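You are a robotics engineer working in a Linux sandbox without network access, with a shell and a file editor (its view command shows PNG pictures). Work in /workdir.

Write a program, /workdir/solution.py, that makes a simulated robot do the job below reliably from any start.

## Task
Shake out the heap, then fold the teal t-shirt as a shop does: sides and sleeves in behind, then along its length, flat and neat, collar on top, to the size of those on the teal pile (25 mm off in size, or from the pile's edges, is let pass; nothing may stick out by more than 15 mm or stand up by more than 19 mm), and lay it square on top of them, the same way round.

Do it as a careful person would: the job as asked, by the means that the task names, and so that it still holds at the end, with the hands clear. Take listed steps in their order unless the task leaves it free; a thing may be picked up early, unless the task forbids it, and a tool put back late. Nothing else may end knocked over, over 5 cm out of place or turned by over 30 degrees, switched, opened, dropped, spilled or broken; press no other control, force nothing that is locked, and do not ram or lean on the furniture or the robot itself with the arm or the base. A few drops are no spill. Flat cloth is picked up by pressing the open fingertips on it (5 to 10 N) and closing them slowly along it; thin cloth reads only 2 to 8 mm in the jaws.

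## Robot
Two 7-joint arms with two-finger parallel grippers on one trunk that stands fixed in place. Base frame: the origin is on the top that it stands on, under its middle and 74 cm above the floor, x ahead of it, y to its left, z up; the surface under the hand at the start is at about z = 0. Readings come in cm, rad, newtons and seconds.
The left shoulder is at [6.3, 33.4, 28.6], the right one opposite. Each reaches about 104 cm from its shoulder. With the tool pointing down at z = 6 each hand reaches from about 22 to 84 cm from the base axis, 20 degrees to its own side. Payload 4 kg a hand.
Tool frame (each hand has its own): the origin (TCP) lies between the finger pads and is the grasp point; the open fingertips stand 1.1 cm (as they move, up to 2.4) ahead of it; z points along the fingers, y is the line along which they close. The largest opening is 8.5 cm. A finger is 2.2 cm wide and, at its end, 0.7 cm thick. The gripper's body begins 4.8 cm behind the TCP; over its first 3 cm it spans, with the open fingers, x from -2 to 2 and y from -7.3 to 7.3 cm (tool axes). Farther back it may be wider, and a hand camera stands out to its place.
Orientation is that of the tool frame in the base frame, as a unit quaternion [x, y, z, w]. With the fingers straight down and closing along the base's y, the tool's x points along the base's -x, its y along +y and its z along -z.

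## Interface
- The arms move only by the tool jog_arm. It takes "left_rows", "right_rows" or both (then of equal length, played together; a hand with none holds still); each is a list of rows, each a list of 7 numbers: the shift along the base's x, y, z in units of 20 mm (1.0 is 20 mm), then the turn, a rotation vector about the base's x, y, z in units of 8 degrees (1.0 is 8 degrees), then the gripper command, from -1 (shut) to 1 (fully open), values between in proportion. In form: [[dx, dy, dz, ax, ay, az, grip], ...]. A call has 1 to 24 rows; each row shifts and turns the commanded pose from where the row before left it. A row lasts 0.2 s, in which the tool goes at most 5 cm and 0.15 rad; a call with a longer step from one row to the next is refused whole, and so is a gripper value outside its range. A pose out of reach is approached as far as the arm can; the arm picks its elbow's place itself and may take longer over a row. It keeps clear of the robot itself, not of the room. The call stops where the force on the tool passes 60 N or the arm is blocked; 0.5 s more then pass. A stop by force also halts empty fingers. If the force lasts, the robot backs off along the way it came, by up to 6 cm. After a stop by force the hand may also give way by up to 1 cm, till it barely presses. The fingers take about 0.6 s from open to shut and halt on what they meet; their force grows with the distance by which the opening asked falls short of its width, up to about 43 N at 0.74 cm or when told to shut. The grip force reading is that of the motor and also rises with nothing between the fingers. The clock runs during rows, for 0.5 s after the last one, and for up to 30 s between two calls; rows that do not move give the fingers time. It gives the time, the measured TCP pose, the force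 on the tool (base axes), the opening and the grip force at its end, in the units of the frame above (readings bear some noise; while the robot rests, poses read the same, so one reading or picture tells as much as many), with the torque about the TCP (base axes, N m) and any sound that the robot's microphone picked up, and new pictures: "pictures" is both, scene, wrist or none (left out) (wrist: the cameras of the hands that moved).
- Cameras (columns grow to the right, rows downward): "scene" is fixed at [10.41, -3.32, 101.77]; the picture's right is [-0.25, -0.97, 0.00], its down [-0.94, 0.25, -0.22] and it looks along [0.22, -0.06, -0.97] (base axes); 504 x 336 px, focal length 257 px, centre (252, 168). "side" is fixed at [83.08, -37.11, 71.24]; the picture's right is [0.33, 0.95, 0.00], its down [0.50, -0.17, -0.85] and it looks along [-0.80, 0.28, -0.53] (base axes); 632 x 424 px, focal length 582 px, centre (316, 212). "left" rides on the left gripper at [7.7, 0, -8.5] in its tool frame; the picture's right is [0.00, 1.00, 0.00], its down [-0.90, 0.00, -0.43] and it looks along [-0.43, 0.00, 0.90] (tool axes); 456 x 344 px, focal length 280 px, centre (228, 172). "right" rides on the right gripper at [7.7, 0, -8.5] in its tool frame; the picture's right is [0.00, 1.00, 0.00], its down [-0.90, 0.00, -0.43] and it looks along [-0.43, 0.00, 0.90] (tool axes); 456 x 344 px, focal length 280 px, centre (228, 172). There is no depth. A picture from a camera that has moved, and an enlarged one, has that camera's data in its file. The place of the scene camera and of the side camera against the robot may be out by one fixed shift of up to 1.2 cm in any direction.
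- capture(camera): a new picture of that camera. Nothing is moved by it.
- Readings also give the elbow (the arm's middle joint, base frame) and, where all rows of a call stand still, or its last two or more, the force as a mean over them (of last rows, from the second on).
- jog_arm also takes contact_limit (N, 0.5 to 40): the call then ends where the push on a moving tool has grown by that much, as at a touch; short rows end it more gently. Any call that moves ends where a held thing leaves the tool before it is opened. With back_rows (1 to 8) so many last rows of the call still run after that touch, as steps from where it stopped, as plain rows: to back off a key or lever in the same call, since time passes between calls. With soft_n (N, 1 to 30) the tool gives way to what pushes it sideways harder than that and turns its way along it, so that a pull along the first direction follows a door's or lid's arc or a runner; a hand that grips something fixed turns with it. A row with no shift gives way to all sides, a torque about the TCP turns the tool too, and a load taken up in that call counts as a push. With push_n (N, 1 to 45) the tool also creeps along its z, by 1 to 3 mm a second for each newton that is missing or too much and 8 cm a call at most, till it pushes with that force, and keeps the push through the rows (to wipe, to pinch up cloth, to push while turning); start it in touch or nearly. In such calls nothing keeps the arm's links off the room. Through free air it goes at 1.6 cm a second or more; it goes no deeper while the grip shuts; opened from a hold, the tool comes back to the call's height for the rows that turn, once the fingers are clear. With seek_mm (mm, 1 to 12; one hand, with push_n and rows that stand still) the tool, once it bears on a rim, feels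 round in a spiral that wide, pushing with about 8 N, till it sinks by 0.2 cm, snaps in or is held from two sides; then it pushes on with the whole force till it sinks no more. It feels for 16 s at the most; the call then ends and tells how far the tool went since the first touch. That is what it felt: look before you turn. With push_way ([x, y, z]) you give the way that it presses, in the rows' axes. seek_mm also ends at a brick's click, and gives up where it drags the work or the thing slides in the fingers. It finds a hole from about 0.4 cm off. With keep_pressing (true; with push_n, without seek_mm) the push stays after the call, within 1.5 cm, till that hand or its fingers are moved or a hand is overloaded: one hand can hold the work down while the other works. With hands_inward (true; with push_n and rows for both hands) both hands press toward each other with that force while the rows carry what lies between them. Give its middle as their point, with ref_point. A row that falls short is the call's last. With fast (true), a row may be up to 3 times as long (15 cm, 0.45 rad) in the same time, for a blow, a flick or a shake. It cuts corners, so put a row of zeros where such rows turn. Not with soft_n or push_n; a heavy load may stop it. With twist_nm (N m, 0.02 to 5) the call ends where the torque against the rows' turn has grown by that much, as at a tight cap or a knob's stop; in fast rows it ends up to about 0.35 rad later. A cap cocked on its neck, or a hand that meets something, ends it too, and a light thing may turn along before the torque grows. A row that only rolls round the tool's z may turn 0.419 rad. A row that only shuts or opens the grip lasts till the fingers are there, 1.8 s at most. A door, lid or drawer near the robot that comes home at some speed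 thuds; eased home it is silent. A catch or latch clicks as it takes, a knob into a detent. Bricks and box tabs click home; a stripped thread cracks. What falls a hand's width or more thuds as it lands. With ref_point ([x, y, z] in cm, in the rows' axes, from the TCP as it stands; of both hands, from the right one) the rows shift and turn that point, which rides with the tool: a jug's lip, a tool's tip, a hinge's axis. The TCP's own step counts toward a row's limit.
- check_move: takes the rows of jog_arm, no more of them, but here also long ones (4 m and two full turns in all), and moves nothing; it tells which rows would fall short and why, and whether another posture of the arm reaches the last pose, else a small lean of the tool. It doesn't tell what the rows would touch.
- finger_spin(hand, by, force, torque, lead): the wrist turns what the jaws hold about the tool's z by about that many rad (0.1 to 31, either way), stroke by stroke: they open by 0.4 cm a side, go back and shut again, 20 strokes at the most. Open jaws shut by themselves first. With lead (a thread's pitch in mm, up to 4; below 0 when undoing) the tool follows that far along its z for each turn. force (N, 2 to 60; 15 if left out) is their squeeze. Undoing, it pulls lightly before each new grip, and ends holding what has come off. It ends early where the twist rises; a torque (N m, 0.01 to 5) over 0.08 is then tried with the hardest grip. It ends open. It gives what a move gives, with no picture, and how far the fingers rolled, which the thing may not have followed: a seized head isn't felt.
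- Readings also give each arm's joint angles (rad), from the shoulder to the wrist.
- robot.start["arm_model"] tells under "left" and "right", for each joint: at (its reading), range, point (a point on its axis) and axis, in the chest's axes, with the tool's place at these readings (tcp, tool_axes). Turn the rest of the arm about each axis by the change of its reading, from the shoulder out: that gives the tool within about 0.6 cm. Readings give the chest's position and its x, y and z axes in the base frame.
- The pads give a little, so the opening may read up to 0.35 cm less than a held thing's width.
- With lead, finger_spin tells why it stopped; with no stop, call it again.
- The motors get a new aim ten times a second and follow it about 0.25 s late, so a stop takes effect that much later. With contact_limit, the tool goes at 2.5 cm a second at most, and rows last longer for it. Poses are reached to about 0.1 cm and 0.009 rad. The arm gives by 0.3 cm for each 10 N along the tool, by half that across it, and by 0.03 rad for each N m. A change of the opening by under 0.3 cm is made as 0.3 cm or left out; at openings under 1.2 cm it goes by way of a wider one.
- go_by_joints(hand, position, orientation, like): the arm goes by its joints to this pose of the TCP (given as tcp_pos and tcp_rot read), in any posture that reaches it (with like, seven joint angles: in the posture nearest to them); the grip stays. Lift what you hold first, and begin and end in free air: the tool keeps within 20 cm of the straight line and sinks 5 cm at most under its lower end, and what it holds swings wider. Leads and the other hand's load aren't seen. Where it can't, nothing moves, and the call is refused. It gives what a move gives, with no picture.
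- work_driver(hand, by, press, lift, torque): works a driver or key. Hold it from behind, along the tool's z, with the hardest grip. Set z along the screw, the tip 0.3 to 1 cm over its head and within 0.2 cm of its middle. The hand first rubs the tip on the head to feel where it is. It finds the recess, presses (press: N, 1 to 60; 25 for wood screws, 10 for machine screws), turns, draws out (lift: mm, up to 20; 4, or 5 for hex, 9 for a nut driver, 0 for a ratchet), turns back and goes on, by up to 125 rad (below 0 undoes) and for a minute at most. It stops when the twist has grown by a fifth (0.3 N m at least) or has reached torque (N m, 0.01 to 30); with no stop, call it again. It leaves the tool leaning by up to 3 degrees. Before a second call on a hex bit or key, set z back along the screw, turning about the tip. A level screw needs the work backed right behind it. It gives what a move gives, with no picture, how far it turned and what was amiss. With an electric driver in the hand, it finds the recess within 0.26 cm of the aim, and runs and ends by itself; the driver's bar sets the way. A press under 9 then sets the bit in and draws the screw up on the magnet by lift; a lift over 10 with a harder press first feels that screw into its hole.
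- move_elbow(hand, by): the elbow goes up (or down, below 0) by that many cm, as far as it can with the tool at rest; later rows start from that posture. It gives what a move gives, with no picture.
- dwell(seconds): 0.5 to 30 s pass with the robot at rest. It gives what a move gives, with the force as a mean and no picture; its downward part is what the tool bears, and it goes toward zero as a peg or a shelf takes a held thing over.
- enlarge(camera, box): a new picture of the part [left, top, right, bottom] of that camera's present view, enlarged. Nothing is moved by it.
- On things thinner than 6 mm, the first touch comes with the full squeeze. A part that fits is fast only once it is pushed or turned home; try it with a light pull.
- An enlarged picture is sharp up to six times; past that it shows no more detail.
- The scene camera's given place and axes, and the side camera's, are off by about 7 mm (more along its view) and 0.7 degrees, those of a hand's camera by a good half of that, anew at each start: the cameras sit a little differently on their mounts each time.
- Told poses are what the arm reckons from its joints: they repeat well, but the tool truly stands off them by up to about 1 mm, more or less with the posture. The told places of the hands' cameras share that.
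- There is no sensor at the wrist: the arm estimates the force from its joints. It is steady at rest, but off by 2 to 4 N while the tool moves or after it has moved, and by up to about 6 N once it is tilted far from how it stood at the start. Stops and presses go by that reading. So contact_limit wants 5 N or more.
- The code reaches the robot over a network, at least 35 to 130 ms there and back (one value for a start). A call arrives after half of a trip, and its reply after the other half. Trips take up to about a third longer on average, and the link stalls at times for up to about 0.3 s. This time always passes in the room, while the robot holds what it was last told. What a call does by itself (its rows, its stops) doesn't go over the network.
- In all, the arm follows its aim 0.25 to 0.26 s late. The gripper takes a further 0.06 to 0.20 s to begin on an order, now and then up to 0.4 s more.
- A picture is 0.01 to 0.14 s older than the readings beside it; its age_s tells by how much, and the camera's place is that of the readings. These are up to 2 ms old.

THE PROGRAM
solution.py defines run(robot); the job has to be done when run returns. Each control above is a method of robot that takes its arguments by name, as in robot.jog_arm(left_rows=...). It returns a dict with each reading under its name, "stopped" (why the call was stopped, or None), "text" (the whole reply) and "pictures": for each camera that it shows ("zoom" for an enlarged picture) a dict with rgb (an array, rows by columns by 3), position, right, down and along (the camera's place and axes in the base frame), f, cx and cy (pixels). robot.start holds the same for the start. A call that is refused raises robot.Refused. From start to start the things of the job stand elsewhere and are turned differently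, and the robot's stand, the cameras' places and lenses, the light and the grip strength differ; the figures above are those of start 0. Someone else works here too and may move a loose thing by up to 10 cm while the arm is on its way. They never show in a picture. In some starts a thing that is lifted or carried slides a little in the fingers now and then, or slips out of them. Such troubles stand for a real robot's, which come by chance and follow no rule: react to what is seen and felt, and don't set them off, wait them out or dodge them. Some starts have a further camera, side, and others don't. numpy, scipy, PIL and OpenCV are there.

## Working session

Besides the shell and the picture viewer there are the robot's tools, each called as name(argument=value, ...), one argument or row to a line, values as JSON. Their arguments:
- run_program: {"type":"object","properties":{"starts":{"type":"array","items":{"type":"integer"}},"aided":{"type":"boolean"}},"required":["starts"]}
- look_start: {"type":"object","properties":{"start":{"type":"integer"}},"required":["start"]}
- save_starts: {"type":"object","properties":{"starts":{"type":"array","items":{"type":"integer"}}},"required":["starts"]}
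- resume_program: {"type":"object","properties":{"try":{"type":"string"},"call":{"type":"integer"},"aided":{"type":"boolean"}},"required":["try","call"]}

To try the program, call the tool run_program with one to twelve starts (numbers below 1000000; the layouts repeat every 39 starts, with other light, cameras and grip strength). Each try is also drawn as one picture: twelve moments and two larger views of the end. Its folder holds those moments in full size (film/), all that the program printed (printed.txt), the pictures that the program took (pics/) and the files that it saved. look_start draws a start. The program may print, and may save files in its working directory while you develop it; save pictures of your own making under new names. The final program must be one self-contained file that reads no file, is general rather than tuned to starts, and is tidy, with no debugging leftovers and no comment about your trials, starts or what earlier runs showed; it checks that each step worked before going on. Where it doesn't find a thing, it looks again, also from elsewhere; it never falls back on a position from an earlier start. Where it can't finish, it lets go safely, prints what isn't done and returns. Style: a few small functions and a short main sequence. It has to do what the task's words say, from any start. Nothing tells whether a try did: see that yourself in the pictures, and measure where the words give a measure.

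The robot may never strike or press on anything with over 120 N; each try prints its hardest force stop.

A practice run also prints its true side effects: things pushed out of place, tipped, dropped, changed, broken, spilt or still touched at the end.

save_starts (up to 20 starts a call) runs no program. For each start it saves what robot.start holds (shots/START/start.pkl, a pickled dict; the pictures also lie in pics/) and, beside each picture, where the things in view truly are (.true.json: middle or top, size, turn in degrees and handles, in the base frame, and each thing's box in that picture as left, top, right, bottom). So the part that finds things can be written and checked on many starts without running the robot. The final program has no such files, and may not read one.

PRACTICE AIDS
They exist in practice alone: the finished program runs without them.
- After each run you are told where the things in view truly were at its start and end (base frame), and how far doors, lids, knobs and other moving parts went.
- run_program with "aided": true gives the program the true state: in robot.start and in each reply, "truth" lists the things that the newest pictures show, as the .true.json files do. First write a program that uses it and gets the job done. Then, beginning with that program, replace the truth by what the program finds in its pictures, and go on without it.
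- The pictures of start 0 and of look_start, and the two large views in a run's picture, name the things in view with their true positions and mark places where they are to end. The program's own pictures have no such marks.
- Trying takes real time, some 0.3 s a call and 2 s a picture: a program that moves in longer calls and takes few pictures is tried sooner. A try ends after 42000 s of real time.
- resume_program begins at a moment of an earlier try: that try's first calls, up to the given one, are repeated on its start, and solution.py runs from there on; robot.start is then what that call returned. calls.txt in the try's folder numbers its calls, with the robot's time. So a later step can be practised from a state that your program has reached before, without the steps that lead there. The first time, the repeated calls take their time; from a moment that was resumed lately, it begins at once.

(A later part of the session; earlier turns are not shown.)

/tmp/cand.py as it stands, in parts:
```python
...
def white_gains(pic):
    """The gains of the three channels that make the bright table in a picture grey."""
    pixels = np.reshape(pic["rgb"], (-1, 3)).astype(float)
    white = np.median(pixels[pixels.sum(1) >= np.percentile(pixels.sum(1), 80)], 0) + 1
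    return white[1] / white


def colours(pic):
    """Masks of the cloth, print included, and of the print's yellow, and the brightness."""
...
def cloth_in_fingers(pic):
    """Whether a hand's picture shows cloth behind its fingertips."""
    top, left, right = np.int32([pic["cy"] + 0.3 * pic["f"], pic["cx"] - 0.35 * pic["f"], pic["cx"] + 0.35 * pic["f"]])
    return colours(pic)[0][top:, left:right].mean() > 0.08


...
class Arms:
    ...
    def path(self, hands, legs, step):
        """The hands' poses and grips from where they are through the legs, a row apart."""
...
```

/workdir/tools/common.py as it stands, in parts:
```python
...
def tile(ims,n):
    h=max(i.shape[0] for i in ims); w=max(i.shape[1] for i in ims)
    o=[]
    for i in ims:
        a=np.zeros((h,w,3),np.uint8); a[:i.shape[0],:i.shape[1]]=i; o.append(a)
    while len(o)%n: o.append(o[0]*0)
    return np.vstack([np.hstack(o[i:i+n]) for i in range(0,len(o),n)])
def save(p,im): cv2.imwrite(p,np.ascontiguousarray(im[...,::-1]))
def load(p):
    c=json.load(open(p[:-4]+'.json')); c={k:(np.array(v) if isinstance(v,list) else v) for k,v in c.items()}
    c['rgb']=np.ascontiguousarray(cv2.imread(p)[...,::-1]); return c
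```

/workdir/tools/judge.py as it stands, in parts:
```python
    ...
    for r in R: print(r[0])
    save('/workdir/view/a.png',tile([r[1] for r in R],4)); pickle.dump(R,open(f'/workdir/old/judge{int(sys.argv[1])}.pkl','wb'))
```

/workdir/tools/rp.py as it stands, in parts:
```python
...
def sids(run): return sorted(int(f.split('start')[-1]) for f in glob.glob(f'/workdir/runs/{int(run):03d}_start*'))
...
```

```bash
cd /workdir && sed -n 260,490p src/main.py; cat tools/rp.py; cat tools/final.py
```

```text
    plan = overview(arms, pile)
    strip = box_round(plan)
    note("strip", box=strip, sides=[[((plan.xyz[plan.cloth] - near[0]) @ far)[abs((plan.xyz[plan.cloth] - origin) @ u - d) < 1].min(initial=99), ((plan.xyz[plan.cloth] - near[0]) @ far)[abs((plan.xyz[plan.cloth] - origin) @ u - d) < 1].max(initial=-99)] for d in (8, 20, 34, 48, 62)])
    require(abs(strip.width + 2 - pile.width) < 5 and abs(strip.length - LENGTH) < 5, "the second side is not folded in")
    return plan


def take_corners(arms, plan, middle, u, far_hand, side_in, **scoop):
    """Take the end that lies from middle along u, side_in from its corners.

    Gives the middle between the hands and the way from the right one to the left.
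    """
    end, edges = plan.edge(middle, u), {}
    for hand in HANDS:
        out = way(bearing(u) - 90) * (1 if hand == far_hand else -1)
        side = plan.edge(end - 4.5 * u + 6 * out, out)
        edges[hand] = plan.edge(side - 2.5 * out - 3 * u, u) + (2.5 - side_in) * out
    spare = max(0, 19 - np.linalg.norm(np.subtract(*edges.values()))) / 2 * unit(np.subtract(*edges.values()))
    note("corners", edges=list(edges.values()))
    tips = list(arms.scoop({hand: p + SIDE[hand] * spare for hand, p in edges.items()}, bearing(-u), **scoop).values())
    return np.mean(tips, 0), np.subtract(*tips)


def fold_length(arms, pile, plan):
    """Take the strip's hem, draw the strip along the table and lay the hem on the shoulders; gives where it then lies."""
    origin, u, far = find_collar(plan)
    high, low = (np.mean([plan.edge(origin + d * u + 6 * far * (s > 0), s * far) for s in (1, -1)], 0) for d in (8, 62))
    hem = see_shirt(arms.look("left", low + [6, 4, 42], low + [-1, 4, 0]), pile)
    middle, across = take_corners(arms, hem, low, unit(low - high), "right", 2.7,
                                  opening=4.0, bite=3.2, least=0.14, level=0.6)
    half = np.linalg.norm(across) / 2
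    x, y = min(42, pile.far - 17), min(pile.middle[1] - 52, -22)

    def both(p, heading=-90, pitch=0):
        return by_tips({hand: (p - SIDE[hand] * (half + 0.3) * way(heading + 90), pitched(heading, heading + 90, tilt))
                        for hand, tilt in zip(HANDS, (max(pitch, -10), pitch))})

    arms.move(both([x, middle[1] + 4, 12.5]), both([x + 1, y + 46, 29.5], pitch=-15))
    arms.move(both([x, y + 35, 27.5], -93), both([x - 1, y + 26, 23.5], -95), both([x - 1, y + 18, 18.5], -95), step=3.5)
    origin = find_collar(see_shirt(arms.picture("right"), pile, 0.2), ((3.0, -12), (3.0, 12)), np.array([x - 3, y - 2, 0]))[0]
    u = unit([x + 2.5, y + 46, 0] - origin)
    last = origin + (2 * pile.length - LENGTH + 3.7) * u + 1.0 * way(bearing(u) + 90) + 2.5 * UP
    arms.move(both(last + 4 * u + 7 * UP, bearing(-u), -8), both(last, bearing(-u), -25), step=3)
    arms.lay_edge(lambda p: both(p, bearing(-u), -25), last, -5 * u, 4.0)
    return origin + pile.length / 2 * u, u


def check_packet(arms, pile, middle, u):
    """The folded shirt's rectangle on the table, with its heading from the collar to the fold, and its plan."""
    arms.move({"right": ([46, -48, 24], 0, 1), "left": ([38, middle[1], 24], 0, 1)})
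    plan = see_shirt(arms.look("left", at_height(middle, 50) + [2, 0, 0], middle - [4, 0, 0]), pile, 1.3)
    box = box_round(plan)
    box.heading = bearing(way(box.heading) * np.sign(way(box.heading) @ u))
    note("packet", box=box)
    require(abs(box.length - pile.length) < 5 and abs(box.width + 1.5 - pile.width) < 5,
            "the folded shirt is not of the pile's size")
    return box, plan


# ---------------------------------------------------------------- laying it on the pile

def stand_back(arms, pile):
    arms.move({"right": ([42, -25, 35], 10, 1), "left": ([42, pile.middle[1] + 4, 35], 0, 1)})


def lay_on_pile(arms, pile, box, plan):
    """Lift the folded shirt by the corners of its fold, turn its front to the robot and lay it on the pile, collar first."""
    with suppress(Trouble):
        measure_pile(arms, pile)
    u, e, bite, turn = way(box.heading), way(pile.heading), 4.0, box.heading - 180
    collar = box.middle - box.length / 2 * u
    with suppress(Trouble):
        collar = find_collar(plan, ((3.0, -12), (3.0, 12)))[0]
    arms.move({"left": (at_height(box.middle + 17 * u, 24) + [12, 0, 0], 0, 1)})
    middle, across = take_corners(arms, plan, box.middle, u, "left", 3.3, opening=6.0, bite=bite, least=0.44, level=1.1)
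    reach = np.linalg.norm(pile.middle - [6, -33, 0])
    half, skew = np.linalg.norm(across) / 2, np.clip(0.6 * (collar - middle) @ unit(across) - 0.05 * (reach - 74.5), -2, 2)
    hang, lifted, square = pile.top + box.length + 2.5 - bite, middle - 12 * u, pile.heading + 2.2 * skew - 1.9
    start = pile.middle - 16.9 * e - (0.45 * skew + 0.3) * way(pile.heading + 90)
    last = pile.middle + (box.length / 2 + 1.6 - bite) * e - 0.2 * way(pile.heading + 90) + (pile.top + 2) * UP
    note("skew", skew=(collar - middle) @ unit(across), lean=skew, square=square, half=half, reach=reach)

    def both(p, heading=square, pitch=-25):
        return by_tips({hand: (p + SIDE[hand] * (half + 0.2) * way(heading + 90), pitched(heading, heading + 90, pitch))
                        for hand in HANDS}, PITCH if p[2] < 20 else None)

    arms.move(both(middle - u + 12 * UP, turn, 0), both(middle - 7 * u + 26 * UP, turn, 0), step=3)
    arms.move(*[both(lifted + (start - lifted) * [share ** 2, share, 0] + (hang + 4.5) * UP,
                     turn + (square - turn) * turned, -25 * share ** 2)
                for share, turned in ((0, 0.25), (0.25, 0.5), (0.5, 0.75), (0.75, 1), (0.95, 1), (1, 1))], step=3.5)
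    note("peek", cams=("scene",))
    arms.move(*[both(start + ahead * e + (hang - down) * UP) for ahead, down in ((2, 0), (7.5, 6.5), (15.5, 13.5))],
              both(last - 9 * e + 9.5 * UP), both(last - 3 * e + 3 * UP), both(last), step=2.8)
    note("peek", cams=("scene",))
    arms.lay_edge(lambda p: {hand: (q + 2.2 * (0.42 + rot.apply(UP) @ e) * UP, rot) for hand, (q, rot) in both(p).items()},
                  last, 5 * e, 4.5)
    arms.move(both(at_height(last - 4 * e, 24)))
    stand_back(arms, pile)


# ---------------------------------------------------------------- making it neat

def tuck_in(arms, pile, relief, least):
    """Push the sides in between the shut hands where one reaches out over the pile by more than least."""
    overhang, u = relief.overhang(pile).clip(0), relief.u[:, 0]
    rows, clear = np.sort(peaks(overhang.max(0) * (abs(u - 1.5) < 15), u[:, None], least, 2.6), None), overhang.max(1) + 3

    def both(row, out, rise):
        middle = at_height(pile.middle + u[row] * way(pile.heading), pile.top + rise)
        return by_tips({hand: (middle + SIDE[hand] * v * way(pile.heading + 90), pile.heading)
                        for hand, v in zip(HANDS, np.full(2, pile.width / 2) + out)}, ROLL, -1)

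    def stroke(row):
        out = overhang[:, row - 3:row + 4].max(1)
        inner = 0.7 - np.minimum(out + 0.9 * (out > least), 2.3)
        return [both(row, *place) for place in ((clear, -1), (1.6, 0.4), (inner, 0.4), (inner, 0.4), (clear, 0.4))]

    if len(rows):
        note("tuck", at=u[rows], most=overhang.max(1))
        with suppress(Trouble):
            arms.move(both(rows[0], clear, 14))
            arms.unwind(HANDS)
            arms.move(*[leg for row in rows for leg in stroke(row)], both(rows[-1], clear, 16), step=2.5)
        stand_back(arms, pile)


def pat_lumps(arms, pile, relief, least, opening):
    """Press down what stands up by more than least, with the fingertips along the nearest edge."""
    cells = peaks(relief.excess(pile), relief.xyz, least, 3.5)
    note("lumps", lumps=[[relief.u[c], relief.v[c], relief.z[c]] for c in cells])
    if cells:
        order = sorted((abs(relief.u[c]) > max(11, abs(relief.v[c]) + 3), relief.u[c] + 3 * relief.v[c], c) for c in cells)
        arms.pat("left", [(at_height(1.025 * relief.xyz[c] - 0.025 * pile.middle, pile.top + 0.9),
                           pile.heading - (0 if across else 90)) for across, _, c in order], opening)


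def tidy(arms, pile):
    """Pat the laid shirt flat and tuck its sides in, by turns; gives the last look at the pile."""
    relief = survey(arms, pile)
    note("did", what="lay", faults=faults(relief, pile))
    for mend, *how in ((pat_lumps, 0.5, 4.5), (tuck_in, 0.45), (pat_lumps, 0.6, 1.5), (tuck_in, 1.0), (pat_lumps, 0.8, 4.5),
                       (tuck_in, 1.4), (pat_lumps, 1.0, 1.5), (pat_lumps, 1.2, 4.5),
                       (tuck_in, 1.9), (pat_lumps, 1.4, 1.5), (pat_lumps, 1.4, 4.5), (pat_lumps, 1.5, 1.5)):
        before = arms.state
        with suppress(Trouble):
            mend(arms, pile, relief, *how)
        if arms.state is not before:
            relief = survey(arms, pile)
            note("did", what=mend.__name__, how=how, faults=faults(relief, pile))
    return relief


def faults(relief, pile):
    """The measures of the laid shirt that are off by more than is let pass."""
    shirt, shift = relief.shirt_on(pile), relief.print_place() - pile.print
    left, right = relief.overhang(pile)[:, abs(relief.u[:, 0] - 1.5) < pile.length / 2 - 5]
    end = np.where(shirt, relief.u, 0)[:, abs(relief.v[0]) < pile.width / 2 - 4].max(0) - pile.length / 2
    bulge = max((edge - np.polyval(np.polyfit(range(len(edge)), edge, 1), range(len(edge)))).max()
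                for edge in (left, right, end))
    measures = {"collar": (shift + 1.6, 2.5), "fold": (end.max() - 0.9, 2.5), "length": (end.max() - shift - 2.6, 2.5),
                "left side": (left.max(), 2.5), "right side": (right.max(), 2.5), "width": ((left + right).max() - 0.3, 2.5),
                "outline": (bulge, 1.5), "height": (relief.excess(pile).max() + 0.3, 1.9)}
    note("measures", **{k.replace(" ", "_"): v[0] for k, v in measures.items()})
    return [f"the {name} is off by {abs(off):.1f} cm" for name, (off, most) in measures.items() if abs(off) > most]


# ---------------------------------------------------------------- starting over

def put_down(arms, pile):
    """Free both hands. One that holds the shirt lays it on the table, the held place leftmost."""
    holder = min(arms.laden, default=None)
    for hand in HANDS:
        if hand != holder:
            arms.set_grip([hand], 1)
            with suppress(Trouble):
                arms.move({hand: (at_height(arms.pos(hand), max(arms.pos(hand)[2], 24)),)})
            arms.park(hand)
    if holder:
        x = min(46, pile.far - 15)
        places = (at_height(arms.pos(holder), 45), [x, -8, 80], [x, -24, 80], [x, -24, 45], [x - 17, -8, 5])
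        with suppress(Trouble):
            arms.move({holder: (places[0],)}, *[{holder: (p, 0)} for p in places[1:]])
            arms.release([holder])
        arms.laden.clear()
        put_down(arms, pile)


def take_again(arms, pile):
    """Take the shirt anew with the right hand: by the collar's end if it lies on the pile, else by a tip."""
    leftward = 8 if arms.laden else -8
    put_down(arms, pile)
    relief = survey(arms, pile)
    raised = ndimage.binary_erosion(relief.cloth & (relief.z > pile.top + 0.6), iterations=5)
    if area(raised) < 40:
        return take_tip(arms, pile, overview(arms, pile).middle(), leftward)
    collar = pile.middle + (1.8 - pile.length / 2) * way(pile.heading) - 7 * way(pile.heading + 90)
    p = min(relief.xyz[raised], key=lambda p: np.linalg.norm(p - collar))
    note("back", p=p, collar=collar)
    p += unit(collar - p) * min(3.5, np.linalg.norm(collar - p))
    arms.park("left")
    arms.go("right", [44, 0, 32], 50)
    arms.take({"right": (p, pile.heading + 70)}, inward=2 * way(pile.heading), level=pile.top + 1.5)


# ---------------------------------------------------------------- the job

def do_job(robot):
    arms, pile = Arms(robot), None
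    for _ in range(ROUNDS):
        try:
            if pile:
                take_again(arms, pile)
            else:
                pile = find_pile(arms)
                take_tip(arms, pile, find_heap(arms, pile))
            plan = shake_out(arms, pile)
            plan = fold_first_side(arms, pile, plan)
            plan = fold_second_side(arms, pile, plan)
            lay_on_pile(arms, pile, *check_packet(arms, pile, *fold_length(arms, pile, plan)))
            amiss = faults(tidy(arms, pile), pile)
            break
        except (Trouble, ValueError, robot.Refused) as trouble:
            amiss = [str(trouble)]
            note("TROUBLE", amiss=amiss[0])
    with suppress(Trouble, robot.Refused):
        put_down(arms, pile)
    print("Not done: " + "; ".join(amiss) if amiss else "The shirt lies folded on the pile.")
import sys,glob,os,re,json; sys.path.insert(0,os.path.dirname(__file__))
from common import *
def pics(run,sid):
    d=f'/workdir/runs/{int(run):03d}_start{sid}'
    files=sorted(f for f in glob.glob(d+'/pics/*.png') if not os.path.basename(f).startswith('000'))
    files.sort(key=lambda f:int(os.path.basename(f).split('_')[0]))
    lines=[l for l in open(d+'/log.txt') if ' PIC ' in l]
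    out=[]
    if len(files)<len(lines)-3: files=[]
    for f,l in zip(files or [None]*len(lines),lines):
        m=re.match(r'(\d+) PIC (\S+) ?(.*)',l.strip()); t=None
        if m.group(3):
            mm=re.match(r'(\[\[.*?\]\]) neck (\[.*?\]) open (\S+) top (\S+) box (\[\[.*\]\])',m.group(3))
            if mm: t=dict(own_corners=json.loads(mm.group(1)),neck=json.loads(mm.group(2)),open=float(mm.group(3)),top=float(mm.group(4)),box=json.loads(mm.group(5)))
        out.append((m.group(2),f,t))
    return out
def sids(run): return sorted(int(f.split('start')[-1]) for f in glob.glob(f'/workdir/runs/{int(run):03d}_start*'))
if __name__=='__main__':
    # rp.py out ncol scale mode run sids(,|all) tagregex
    out,n,sc,mode,run,ss,pat=sys.argv[1],int(sys.argv[2]),float(sys.argv[3]),sys.argv[4],sys.argv[5],sys.argv[6],sys.argv[7]
    ims=[]
    for sid in (sids(run) if ss=='all' else ss.split(',')):
        for tag,f,t in pics(run,sid):
            if not re.search(pat,tag): continue
            c=load(f); pts=(t['own_corners']+[t['neck']]) if t else []
            if mode=='ortho':
                res=0.25/sc; im=ortho(c,0,85,-75,35,res); uv=[((35-p[1])/res,(85-p[0])/res) for p in pts]; im=grid(im,85,35,res)
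            else:
                k=sc*456/c['rgb'].shape[1]
                im=np.ascontiguousarray(cv2.resize(c['rgb'],None,fx=k,fy=k,interpolation=cv2.INTER_AREA if k<1 else cv2.INTER_CUBIC)); uv=[project(c,p)*k for p in pts]
            for i,p in enumerate(uv):
                if np.abs(p).max()<3000: cv2.circle(im,(int(p[0]),int(p[1])),2,[(255,0,0),(255,128,0),(255,0,255),(80,80,255),(255,255,255)][i],-1)
            cv2.putText(im,f"{sid} {tag} top={t['top'] if t else ''}",(3,14),0,0.45,(255,255,0),1)
            ims.append(im)
    save(out,tile(ims,n))
"""build the final program (no notes, no dev part) into the given file"""
import sys,re
s=''.join(open(f'/workdir/src/{n}.py').read() for n in ('core','arms','main'))
s=''.join(l for l in s.splitlines(True) if not re.match(r'\s*note\(',l)).replace('def do_job(robot)','def run(robot)')
compile(s,'solution.py','exec'); assert 'note(' not in s and 'V.' not in s
open(sys.argv[1],'w').write(s)
```

```bash
cd /workdir && python tools/final.py /tmp/cand.py && cat tools/common.py | head -40 && cat > /tmp/cmp.py <<'EOF'
import sys,glob,os,importlib.util,numpy as np
sys.path.insert(0,'/workdir/tools')
from rp import *
def imp(p,n):
    s=importlib.util.spec_from_file_location(n,p); m=importlib.util.module_from_spec(s); s.loader.exec_module(m); return m
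O=imp('/workdir/old/solution30.py','o'); N=imp('/tmp/cand.py','n')
from multiprocessing import Pool
def one(a):
    run,sid=a; out=[]
    for hand in ('left','right'):
        fs=sorted(f for f in glob.glob(f'/workdir/runs/{run:03d}_start{sid}/pics/*_{hand}.png') if not os.path.basename(f).startswith('000'))
        if not fs: continue
        g=N.white_gains(load(fs[0])); rows=[]
        for f in fs:
            p=load(f); a=O.colours(p); q={**p,'rgb':p['rgb']*g}; b=N.colours(q)
            rows.append(((a[0]&~b[0]).sum(),(b[0]&~a[0]).sum(),a[0].sum(),a[1].sum(),b[1].sum(),O.cloth_in_fingers(p)!=N.cloth_in_fingers(q)))
        r=np.array(rows); k=np.argmax(r[:,0]+r[:,1]); yy=r[:,3]>300
        out.append(f"{run} {sid} {hand:5s} g={np.round(g,2)} n={len(fs)} lost med {np.median(r[:,0]):.0f} max {r[:,0].max()} gained med {np.median(r[:,1]):.0f} max {r[:,1].max()} worst {os.path.basename(fs[k])} yellow ratio {np.round([(r[yy,4]/r[yy,3]).min(),(r[yy,4]/r[yy,3]).max()],2) if yy.any() else None} fing {r[:,5].sum()}")
    return out
if __name__=='__main__':
    with Pool(os.cpu_count()) as P:
        for o in P.map(one,[(r,s) for r in (30,27) for s in sids(r)]): print('\n'.join(o))
EOF
nproc; time python /tmp/cmp.py
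```

```text
import pickle, numpy as np, cv2, json
def project(cam,P):
    P=np.asarray(P,float)-np.asarray(cam['position'])
    z=P@np.asarray(cam['along'])
    z=np.where(z>1e-3,z,1e-3)
    return np.stack([cam['cx']+cam['f']*(P@np.asarray(cam['right']))/z, cam['cy']+cam['f']*(P@np.asarray(cam['down']))/z],-1)
def ortho(cam,x0=-30,x1=90,y0=-100,y1=80,res=0.4,z=0):
    xs=np.arange(x1,x0,-res); ys=np.arange(y1,y0,-res)
    X,Y=np.meshgrid(xs,ys,indexing='ij')
    uv=project(cam,np.stack([X,Y,X*0+z],-1)).astype(np.float32)-0.5
    return cv2.remap(cam['rgb'],uv[...,0],uv[...,1],cv2.INTER_LINEAR)
def grid(im,x1=90,y1=80,res=0.4,step=20):
    im=im.copy()
    for x in range(-200,200,step):
        r=int((x1-x)/res)
        if 0<=r<im.shape[0]:
            im[r,::4]=(255,0,0); cv2.putText(im,str(x),(0,r),0,0.35,(255,255,0),1)
    for y in range(-200,200,step):
        c=int((y1-y)/res)
        if 0<=c<im.shape[1]:
            im[::4,c]=(255,0,0); cv2.putText(im,str(y),(c,10),0,0.35,(255,255,0),1)
    return im
def tile(ims,n):
    h=max(i.shape[0] for i in ims); w=max(i.shape[1] for i in ims)
    o=[]
    for i in ims:
        a=np.zeros((h,w,3),np.uint8); a[:i.shape[0],:i.shape[1]]=i; o.append(a)
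    while len(o)%n: o.append(o[0]*0)
    return np.vstack([np.hstack(o[i:i+n]) for i in range(0,len(o),n)])
def save(p,im): cv2.imwrite(p,np.ascontiguousarray(im[...,::-1]))
def load(p):
    c=json.load(open(p[:-4]+'.json')); c={k:(np.array(v) if isinstance(v,list) else v) for k,v in c.items()}
    c['rgb']=np.ascontiguousarray(cv2.imread(p)[...,::-1]); return c
2
30 391 left  g=[0.97 1.   1.11] n=30 lost med 0 max 1 gained med 154 max 544 worst 066_left.png yellow ratio [0.94 0.98] fing 0
30 391 right g=[1.   1.   1.07] n=12 lost med 0 max 0 gained med 0 max 3 worst 147_right.png yellow ratio [1.03 1.03] fing 0
30 394 left  g=[1.01 1.   1.08] n=28 lost med 63 max 208 gained med 0 max 1 worst 063_left.png yellow ratio [1.02 1.06] fing 0
30 394 right g=[1.  1.  1.1] n=12 lost med 0 max 0 gained med 0 max 0 worst 033_right.png yellow ratio [1. 1.] fing 0
30 397 left  g=[0.94 1.   1.17] n=14 lost med 0 max 172 gained med 353 max 625 worst 021_left.png yellow ratio [0.9  0.93] fing 0
30 397 right g=[0.79 1.   1.29] n=12 lost med 5 max 53 gained med 3752 max 5515 worst 108_right.png yellow ratio None fing 0
30 398 left  g=[0.98 1.   1.1 ] n=28 lost med 0 max 30 gained med 98 max 481 worst 061_left.png yellow ratio [0.97 0.99] fing 0
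30 398 right g=[0.99 1.   1.09] n=12 lost med 0 max 0 gained med 44 max 1050 worst 168_right.png yellow ratio [1.   1.01] fing 0
30 399 left  g=[0.99 1.   1.09] n=28 lost med 0 max 0 gained med 54 max 161 worst 065_left.png yellow ratio [0.99 1.  ] fing 0
30 399 right g=[0.94 1.   1.16] n=12 lost med 0 max 3 gained med 477 max 4173 worst 168_right.png yellow ratio [0.86 0.95] fing 0
30 401 left  g=[1.02 1.   1.08] n=26 lost med 114 max 267 gained med 0 max 0 worst 061_left.png yellow ratio [1.04 1.09] fing 0
30 401 right g=[0.98 1.   1.11] n=12 lost med 0 max 1 gained med 170 max 1504 worst 166_right.png yellow ratio [0.98 0.98] fing 0
30 405 left  g=[0.95 1.   1.11] n=26 lost med 0 max 0 gained med 262 max 1154 worst 061_left.png yellow ratio [0.93 0.96] fing 0
30 405 right g=[0.97 1.   1.14] n=12 lost med 0 max 0 gained med 197 max 444 worst 167_right.png yellow ratio [0.96 0.96] fing 0
30 406 left  g=[0.97 1.   1.08] n=32 lost med 0 max 0 gained med 125 max 295 worst 064_left.png yellow ratio [0.99 0.99] fing 0
30 406 right g=[0.93 1.   1.11] n=12 lost med 0 max 3 gained med 548 max 3013 worst 170_right.png yellow ratio [0.88 0.93] fing 0
30 410 left  g=[0.97 1.   1.19] n=28 lost med 0 max 431 gained med 162 max 429 worst 016_left.png yellow ratio [0.88 0.95] fing 0
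30 410 right g=[1.01 1.   1.29] n=12 lost med 85 max 484 gained med 0 max 175 worst 171_right.png yellow ratio [0.9 0.9] fing 0
30 414 left  g=[0.98 1.   1.07] n=32 lost med 0 max 0 gained med 110 max 560 worst 064_left.png yellow ratio [1.   1.02] fing 0
30 414 right g=[1.02 1.   1.06] n=12 lost med 128 max 535 gained med 0 max 1 worst 171_right.png yellow ratio [0.61 1.06] fing 0
30 415 left  g=[1.   1.   1.08] n=26 lost med 0 max 1 gained med 0 max 0 worst 061_left.png yellow ratio [1.01 1.03] fing 0
30 415 right g=[1.05 1.   1.04] n=12 lost med 278 max 599 gained med 0 max 1 worst 167_right.png yellow ratio [1.13 1.13] fing 0
30 419 left  g=[0.94 1.   1.14] n=30 lost med 0 max 106 gained med 382 max 1775 worst 061_left.png yellow ratio [0.89 0.95] fing 0
30 419 right g=[0.92 1.   1.15] n=12 lost med 0 max 2 gained med 683 max 6783 worst 169_right.png yellow ratio [0.89 0.9 ] fing 1
27 351 left  g=[1.07 1.   1.06] n=27 lost med 291 max 1159 gained med 0 max 37 worst 143_left.png yellow ratio [1.11 1.17] fing 0
27 351 right g=[1.03 1.   1.04] n=8 lost med 206 max 1726 gained med 0 max 9 worst 151_right.png yellow ratio [1.12 1.12] fing 0
27 353 left  g=[1.03 1.   1.07] n=30 lost med 140 max 367 gained med 0 max 0 worst 046_left.png yellow ratio [1.06 1.11] fing 0
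27 353 right g=[1.04 1.   1.05] n=8 lost med 210 max 723 gained med 0 max 5 worst 150_right.png yellow ratio [1.07 1.07] fing 0
27 357 left  g=[0.99 1.   1.1 ] n=26 lost med 0 max 1 gained med 48 max 270 worst 049_left.png yellow ratio [0.98 1.  ] fing 0
27 357 right g=[1.06 1.   1.04] n=8 lost med 361 max 3257 gained med 0 max 0 worst 151_right.png yellow ratio [1.15 1.23] fing 0
27 364 left  g=[1.   1.   1.12] n=30 lost med 0 max 35 gained med 0 max 0 worst 039_left.png yellow ratio [0.98 0.99] fing 0
27 364 right g=[0.96 1.   1.1 ] n=8 lost med 0 max 1 gained med 204 max 2870 worst 152_right.png yellow ratio [0.95 0.98] fing 0
27 370 left  g=[1.05 1.   1.04] n=26 lost med 208 max 788 gained med 0 max 0 worst 041_left.png yellow ratio [1.14 1.19] fing 0
27 370 right g=[1.01 1.   1.06] n=8 lost med 66 max 301 gained med 0 max 4 worst 148_right.png yellow ratio [1.05 1.05] fing 0
27 372 left  g=[0.99 1.   1.07] n=36 lost med 0 max 18 gained med 24 max 148 worst 052_left.png yellow ratio [1.01 1.04] fing 0
27 372 right g=[1.02 1.   1.06] n=8 lost med 154 max 465 gained med 0 max 0 worst 164_right.png yellow ratio [1.09 1.09] fing 0
27 373 left  g=[1.01 1.   1.09] n=26 lost med 51 max 295 gained med 0 max 5 worst 045_left.png yellow ratio [1.01 1.04] fing 0
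27 373 right g=[0.99 1.   1.11] n=8 lost med 0 max 0 gained med 42 max 286 worst 153_right.png yellow ratio [0.99 0.99] fing 0
27 377 left  g=[0.98 1.   1.17] n=30 lost med 0 max 408 gained med 100 max 827 worst 043_left.png yellow ratio [0.89 0.95] fing 0
27 377 right g=[0.96 1.   1.15] n=8 lost med 0 max 3 gained med 224 max 2324 worst 152_right.png yellow ratio [0.92 0.95] fing 0
27 379 left  g=[0.95 1.   1.1 ] n=28 lost med 0 max 0 gained med 294 max 1944 worst 041_left.png yellow ratio [0.91 0.97] fing 0
27 379 right g=[0.96 1.   1.12] n=8 lost med 0 max 2 gained med 279 max 4590 worst 144_right.png yellow ratio [0.97 0.97] fing 0
27 381 left  g=[1.   1.   1.12] n=26 lost med 0 max 0 gained med 26 max 94 worst 156_left.png yellow ratio [0.97 0.99] fing 0
27 381 right g=[0.98 1.   1.13] n=8 lost med 0 max 17 gained med 116 max 634 worst 149_right.png yellow ratio [0.97 0.97] fing 0
27 384 left  g=[1.08 1.   1.08] n=30 lost med 355 max 938 gained med 0 max 0 worst 154_left.png yellow ratio [1.09 1.15] fing 0
27 384 right g=[0.97 1.   1.13] n=8 lost med 0 max 3 gained med 220 max 3019 worst 147_right.png yellow ratio [0.96 0.96] fing 0
27 388 left  g=[0.97 1.   1.13] n=26 lost med 0 max 51 gained med 188 max 1481 worst 044_left.png yellow ratio [0.93 0.97] fing 0
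27 388 right g=[0.99 1.   1.15] n=8 lost med 0 max 1 gained med 44 max 180 worst 147_right.png yellow ratio [0.92 0.96] fing 0
real	0m47.122s
user	1m22.570s
sys	0m0.860s
```

```bash
cd /workdir && cat > /tmp/cmp2.py <<'EOF'
import sys; sys.path.insert(0,'/tmp')
from cmp import *
ims=[]
for run,sid,name in ((30,397,'033_right'),(30,397,'038_right'),(30,397,'108_right'),(30,419,'169_right'),(27,357,'151_right'),(27,379,'144_right')):
    hand=name.split('_')[1]
    fs=sorted(f for f in glob.glob(f'/workdir/runs/{run:03d}_start{sid}/pics/*_{hand}.png') if not os.path.basename(f).startswith('000'))
    g=N.white_gains(load(fs[0])); p=load(f'/workdir/runs/{run:03d}_start{sid}/pics/{name}.png'); q={**p,'rgb':p['rgb']*g}
    for M,pp,t in ((O,p,'old'),(N,q,'new')):
        m=M.colours(pp)[0]; im=np.clip(pp['rgb'],0,255).astype(np.uint8).copy()
        cs,_=cv2.findContours(m.astype(np.uint8),cv2.RETR_LIST,cv2.CHAIN_APPROX_NONE); cv2.drawContours(im,cs,-1,(255,0,0),1)
        cv2.putText(im,f'{sid} {name} {t}',(3,14),0,0.5,(255,255,0),1); ims.append(im)
save('/workdir/view/a.png',tile(ims,4))
EOF
python /tmp/cmp2.py
```

```text
(no output)
```

View /workdir/view/a.png

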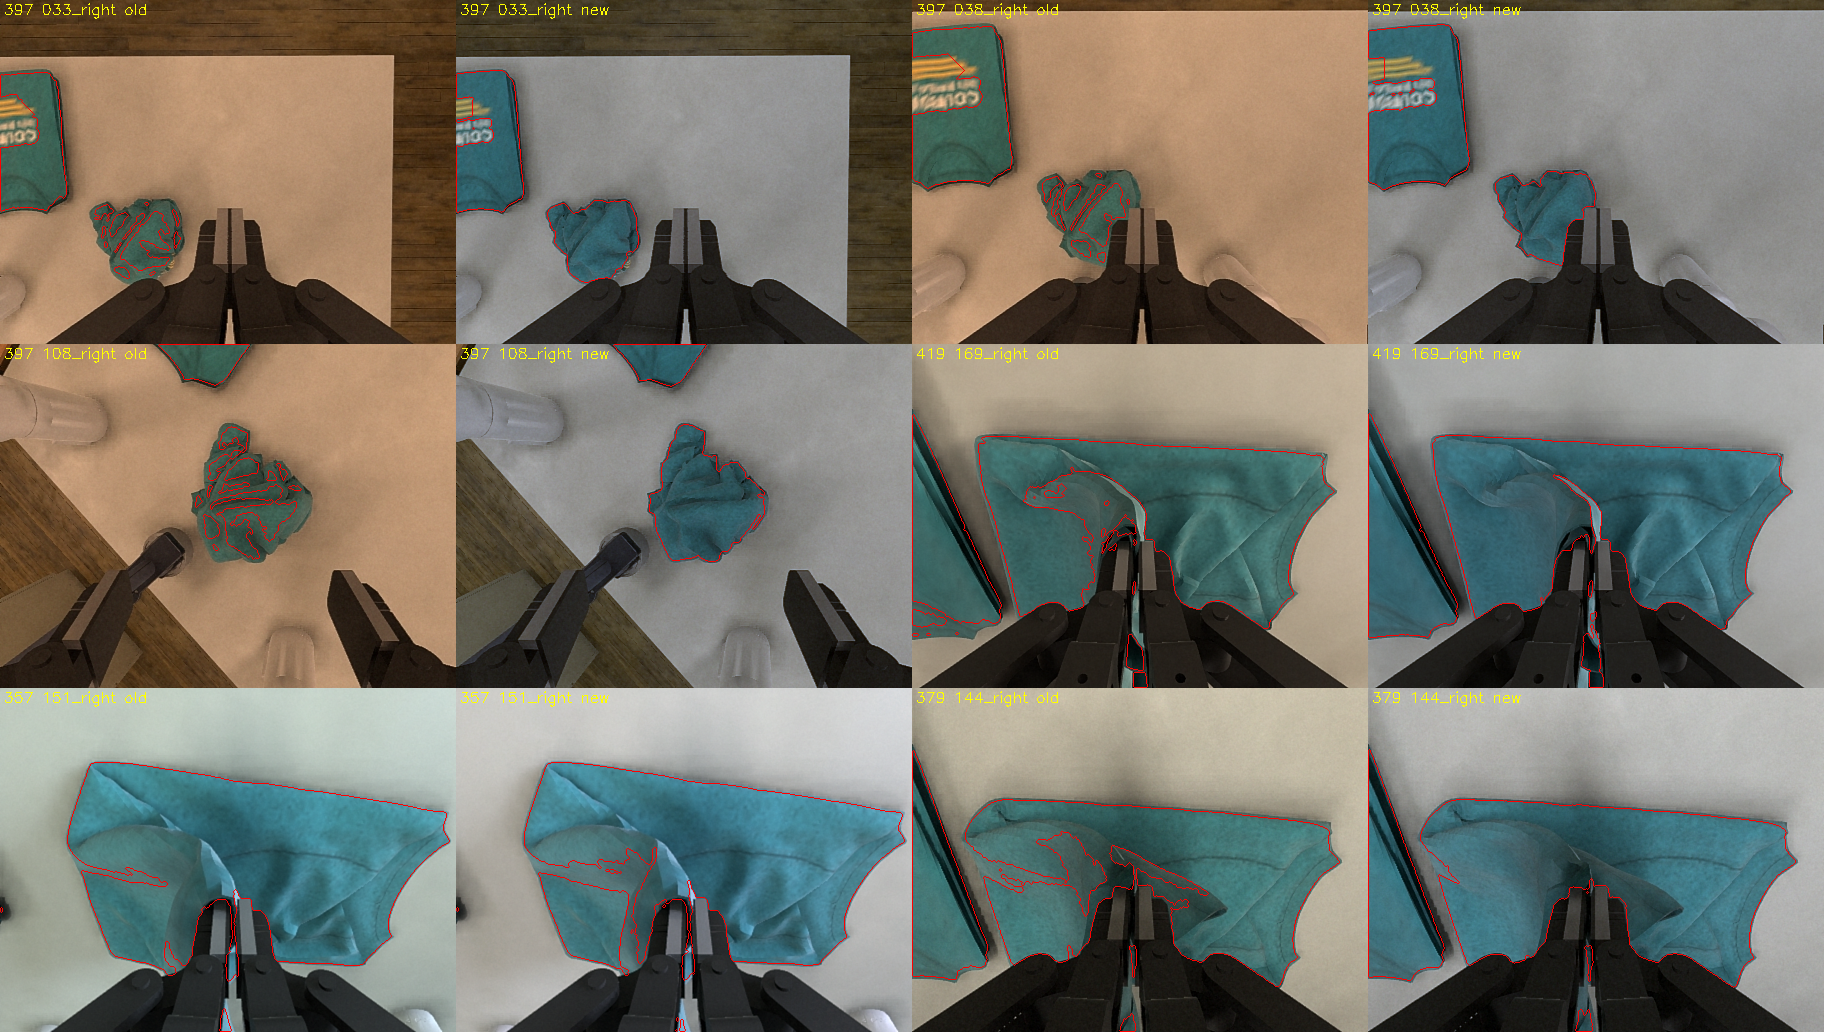

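```bash
cd /workdir && cat > /tmp/cmp3.py <<'EOF'
import sys; sys.path.insert(0,'/tmp')
from cmp import *
ims=[];rows=[]
for sid in range(5000,5020):
    for hand in ('left','right'):
        f=glob.glob(f'/workdir/shots/{sid}/pics/*{hand}.png')[0]; p=load(f); g=N.white_gains(p); q={**p,'rgb':p['rgb']*g}
        px=p['rgb'].reshape(-1,3).astype(float); w=np.median(px[px.sum(1)>=np.percentile(px.sum(1),80)],0)
        m=N.colours(q)[0]; mi=cv2.erode(m.astype(np.uint8),np.ones((7,7)))>0
        t=np.median(q['rgb'][mi],0) if mi.sum()>200 else np.array([np.nan]*3)
        gl=p['rgb'][...,1].astype(np.float32); noise=np.median(abs(gl-cv2.GaussianBlur(gl,(0,0),1.5)))*1.48
        print(sid,hand,w,np.round(g,2),'teal',np.round([t[0]/t[1],t[2]/t[1],t[1]],2),'noise %.1f'%noise)
        im=np.clip(q['rgb'],0,255).astype(np.uint8).copy()
        cs,_=cv2.findContours(m.astype(np.uint8),cv2.RETR_LIST,cv2.CHAIN_APPROX_NONE); cv2.drawContours(im,cs,-1,(255,0,0),2)
        im=cv2.resize(im,(228,172),interpolation=cv2.INTER_AREA); cv2.putText(im,f'{sid} {hand}',(3,14),0,0.5,(255,255,0),1); ims.append(im)
save('/workdir/view/a.png',tile(ims,8))
EOF
python /tmp/cmp3.py; time python tools/fakec.py 391 398 419 2>&1 | tail -20
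```

```text
5000 left [163. 169. 153.] [1.04 1.   1.1 ] teal [  0.48   1.09 120.  ] noise 1.3
5000 right [173. 165. 141.] [0.95 1.   1.17] teal [ 0.53  1.11 81.  ] noise 1.3
5001 left [147. 140. 127.] [0.95 1.   1.1 ] teal [ 0.47  1.11 85.  ] noise 1.2
5001 right [153. 149. 137.] [0.97 1.   1.09] teal [nan nan nan] noise 2.2
5002 left [134. 136. 123.] [1.01 1.   1.1 ] teal [ 0.45  1.1  86.  ] noise 1.4
5002 right [160. 155. 136.] [0.97 1.   1.14] teal [nan nan nan] noise 1.1
5003 left [142. 144. 137.] [1.01 1.   1.05] teal [ 0.47  1.1  97.  ] noise 1.7
5003 right [149. 153. 145.] [1.03 1.   1.05] teal [ 0.53  1.1  85.  ] noise 1.1
5004 left [125. 130. 126.] [1.04 1.   1.03] teal [ 0.45  1.12 78.  ] noise 1.3
5004 right [152. 157. 153.] [1.03 1.   1.03] teal [ 0.55  1.12 89.  ] noise 2.3
5005 left [161. 160. 150.] [0.99 1.   1.07] teal [  0.48   1.09 105.  ] noise 1.4
5005 right [144. 142. 133.] [0.99 1.   1.07] teal [ 0.51  1.13 83.  ] noise 1.0
5006 left [253. 218. 184.] [0.86 1.   1.18] teal [  0.51   1.1  145.  ] noise 2.8
5006 right [189. 204. 197.] [1.08 1.   1.04] teal [  0.53   1.11 130.  ] noise 1.5
5007 left [165. 163. 150.] [0.99 1.   1.09] teal [  0.47   1.12 108.  ] noise 1.5
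5007 right [202. 196. 175.] [0.97 1.   1.12] teal [  0.54   1.1  114.  ] noise 2.2
5008 left [159. 164. 154.] [1.03 1.   1.06] teal [  0.46   1.11 106.  ] noise 1.8
5008 right [154. 156. 149.] [1.01 1.   1.05] teal [ 0.55  1.11 85.  ] noise 1.7
5009 left [163. 163. 147.] [1.   1.   1.11] teal [  0.47   1.11 109.  ] noise 1.4
5009 right [175. 180. 167.] [1.03 1.   1.08] teal [  0.56   1.11 107.  ] noise 1.1
5010 left [124. 127. 119.] [1.02 1.   1.07] teal [ 0.44  1.12 81.  ] noise 1.9
5010 right [150. 149. 139.] [0.99 1.   1.07] teal [ 0.52  1.13 79.  ] noise 1.0
5011 left [197. 202. 190.] [1.03 1.   1.06] teal [  0.46   1.12 141.  ] noise 1.5
5011 right [188. 183. 168.] [0.97 1.   1.09] teal [  0.49   1.12 124.  ] noise 2.0
5012 left [188. 192. 169.] [1.02 1.   1.14] teal [  0.48   1.1  130.  ] noise 1.7
5012 right [174. 169. 145.] [0.97 1.   1.16] teal [ 0.54  1.13 94.  ] noise 2.1
5013 left [157. 146. 127.] [0.93 1.   1.15] teal [  0.47   1.08 101.  ] noise 2.8
5013 right [169. 174. 162.] [1.03 1.   1.07] teal [  0.54   1.16 103.  ] noise 2.1
5014 left [160. 161. 152.] [1.01 1.   1.06] teal [  0.46   1.13 108.  ] noise 2.6
5014 right [158. 151. 139.] [0.96 1.   1.09] teal [ 0.57  1.07 72.  ] noise 0.9
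5015 left [180. 189. 187.] [1.05 1.   1.01] teal [  0.47   1.11 124.  ] noise 2.0
5015 right [189. 198. 192.] [1.05 1.   1.03] teal [  0.54   1.13 113.  ] noise 2.1
5016 left [192. 189. 172.] [0.98 1.   1.1 ] teal [  0.48   1.09 132.  ] noise 2.5
5016 right [151. 146. 131.] [0.97 1.   1.11] teal [ 0.53  1.11 93.  ] noise 1.1
5017 left [181. 157. 127.] [0.87 1.   1.23] teal [  0.49   1.09 109.  ] noise 1.4
5017 right [165. 164. 143.] [0.99 1.   1.15] teal [ 0.52  1.11 91.  ] noise 2.6
5018 left [145. 144. 130.] [0.99 1.   1.11] teal [ 0.45  1.12 97.  ] noise 2.7
5018 right [144. 145. 131.] [1.01 1.   1.11] teal [ 0.53  1.12 81.  ] noise 1.4
5019 left [134. 141. 140.] [1.05 1.   1.01] teal [ 0.45  1.1  91.  ] noise 2.6
5019 right [173. 178. 174.] [1.03 1.   1.02] teal [nan nan nan] noise 1.2
Traceback (most recent call last):
  File "/workdir/tools/fakec.py", line 116, in <module>
    open('log.txt','w'); G={}; exec(src,G); r=R(sid); patch(G,r); G['run'](r); print('start',sid,'time',round(r.t),r.stage)
                                              ~^^^^^
  File "/workdir/tools/fakec.py", line 33, in __init__
    s.start=pickle.load(open(f'/workdir/shots/{sid}/start.pkl','rb')); s.s=dict(s.start); s.t=0; s.bad={}; T=layout(sid)
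                        ~~~~^^^^^^^^^^^^^^^^^^^^^^^^^^^^^^^^^^^^^^^^
FileNotFoundError: [Errno 2] No such file or directory: '/workdir/shots/391/start.pkl'
real	0m0.723s
user	0m0.884s
sys	0m0.032s
```

View /workdir/view/a.png

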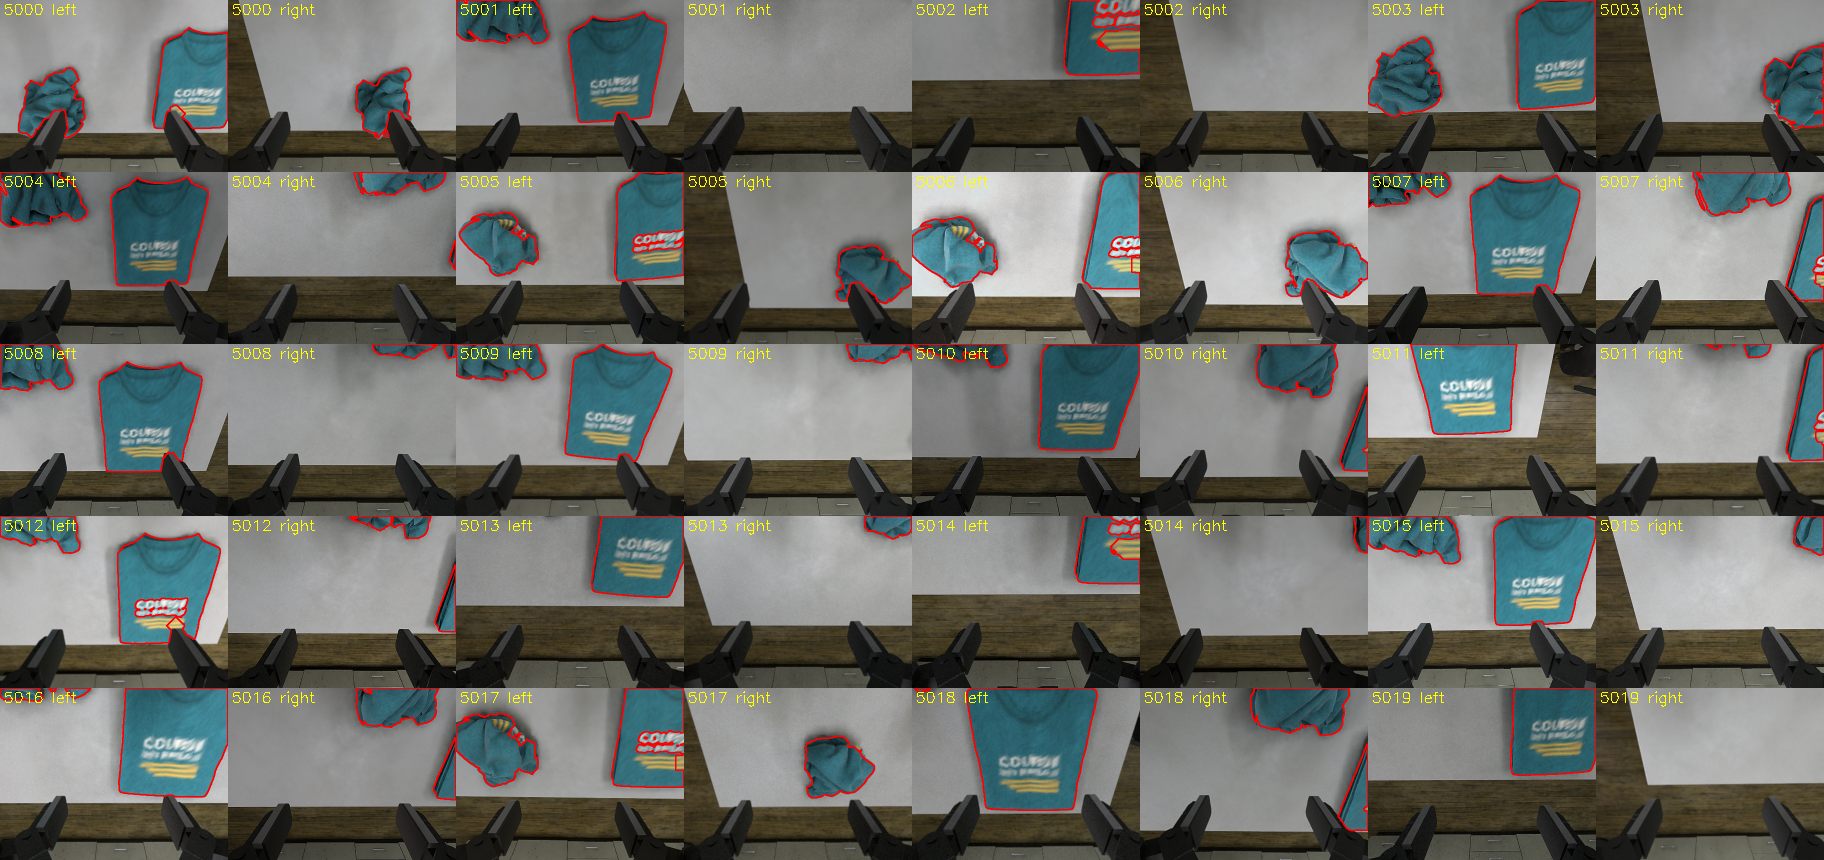

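```bash
cd /workdir && ls shots | tr '\n' ' '; time python tools/fakec.py 0 3 7 2>&1 | tail -20
```

```text
0 1 10 11 12 13 14 15 16 17 18 19 2 20 21 22 23 24 25 26 27 28 29 3 30 31 32 33 34 35 36 37 38 4 5 5000 5001 5002 5003 5004 5005 5006 5007 5008 5009 5010 5011 5012 5013 5014 5015 5016 5017 5018 5019 6 7 8 9 Not done: the length is off by 3.2 cm
start 0 time 469 lay_on_pile
    ('lay_on_pile', 'q2 left') (-0.4, [20.0, 34.0, 48.0])
Not done: the length is off by 3.4 cm
start 3 time 475 lay_on_pile
Not done: the length is off by 3.5 cm
start 7 time 471 lay_on_pile
real	0m19.696s
user	0m19.299s
sys	0m0.705s
```

```bash
cd /workdir && python tools/final.py solution.py && cp solution.py old/solution31.py && rm -rf old/src31 && mkdir old/src31 && cp src/core.py src/arms.py src/main.py old/src31/ && md5sum solution.py && diff old/solution30.py solution.py; grep -n "open(\|note(\|import os\|truth" solution.py
```

```text
fbc4a92f3ee64c80e98091eae0825295  solution.py
143a144,150
> def white_gains(pic):
>     """The gains of the three channels that make the bright table in a picture grey."""
>     pixels = np.reshape(pic["rgb"], (-1, 3)).astype(float)
>     white = np.median(pixels[pixels.sum(1) >= np.percentile(pixels.sum(1), 80)], 0) + 1
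>     return white[1] / white
> 
> 
147,148c154,155
<     teal = ndimage.binary_opening((r < 0.70 * g) & (b > 0.72 * g) & (b < 1.5 * g))
<     yellow = (r > 1.4 * b) & (g > 1.3 * b) & (r > g[teal].sum() / max(teal.sum(), 1))
---
>     teal = ndimage.binary_opening((r < 0.70 * g) & (b > 0.79 * g) & (b < 1.64 * g))
>     yellow = (r > 1.27 * b) & (g > 1.19 * b) & (r > g[teal].sum() / max(teal.sum(), 1))
397c404
<         self.camera_off = {hand: STILL for hand in HANDS}
---
>         self.camera_off, self.gains = {hand: STILL for hand in HANDS}, {}
486a494
>         """A hand camera's picture with its place and its colours set right; the first one has to show the table."""
488c496,497
<         return {**pic, "position": pic["position"] + self.camera_off[hand] @ camera_axes(pic)}
---
>         return {**pic, "rgb": pic["rgb"] * self.gains.setdefault(hand, white_gains(pic)),
>                 "position": pic["position"] + self.camera_off[hand] @ camera_axes(pic)}
```

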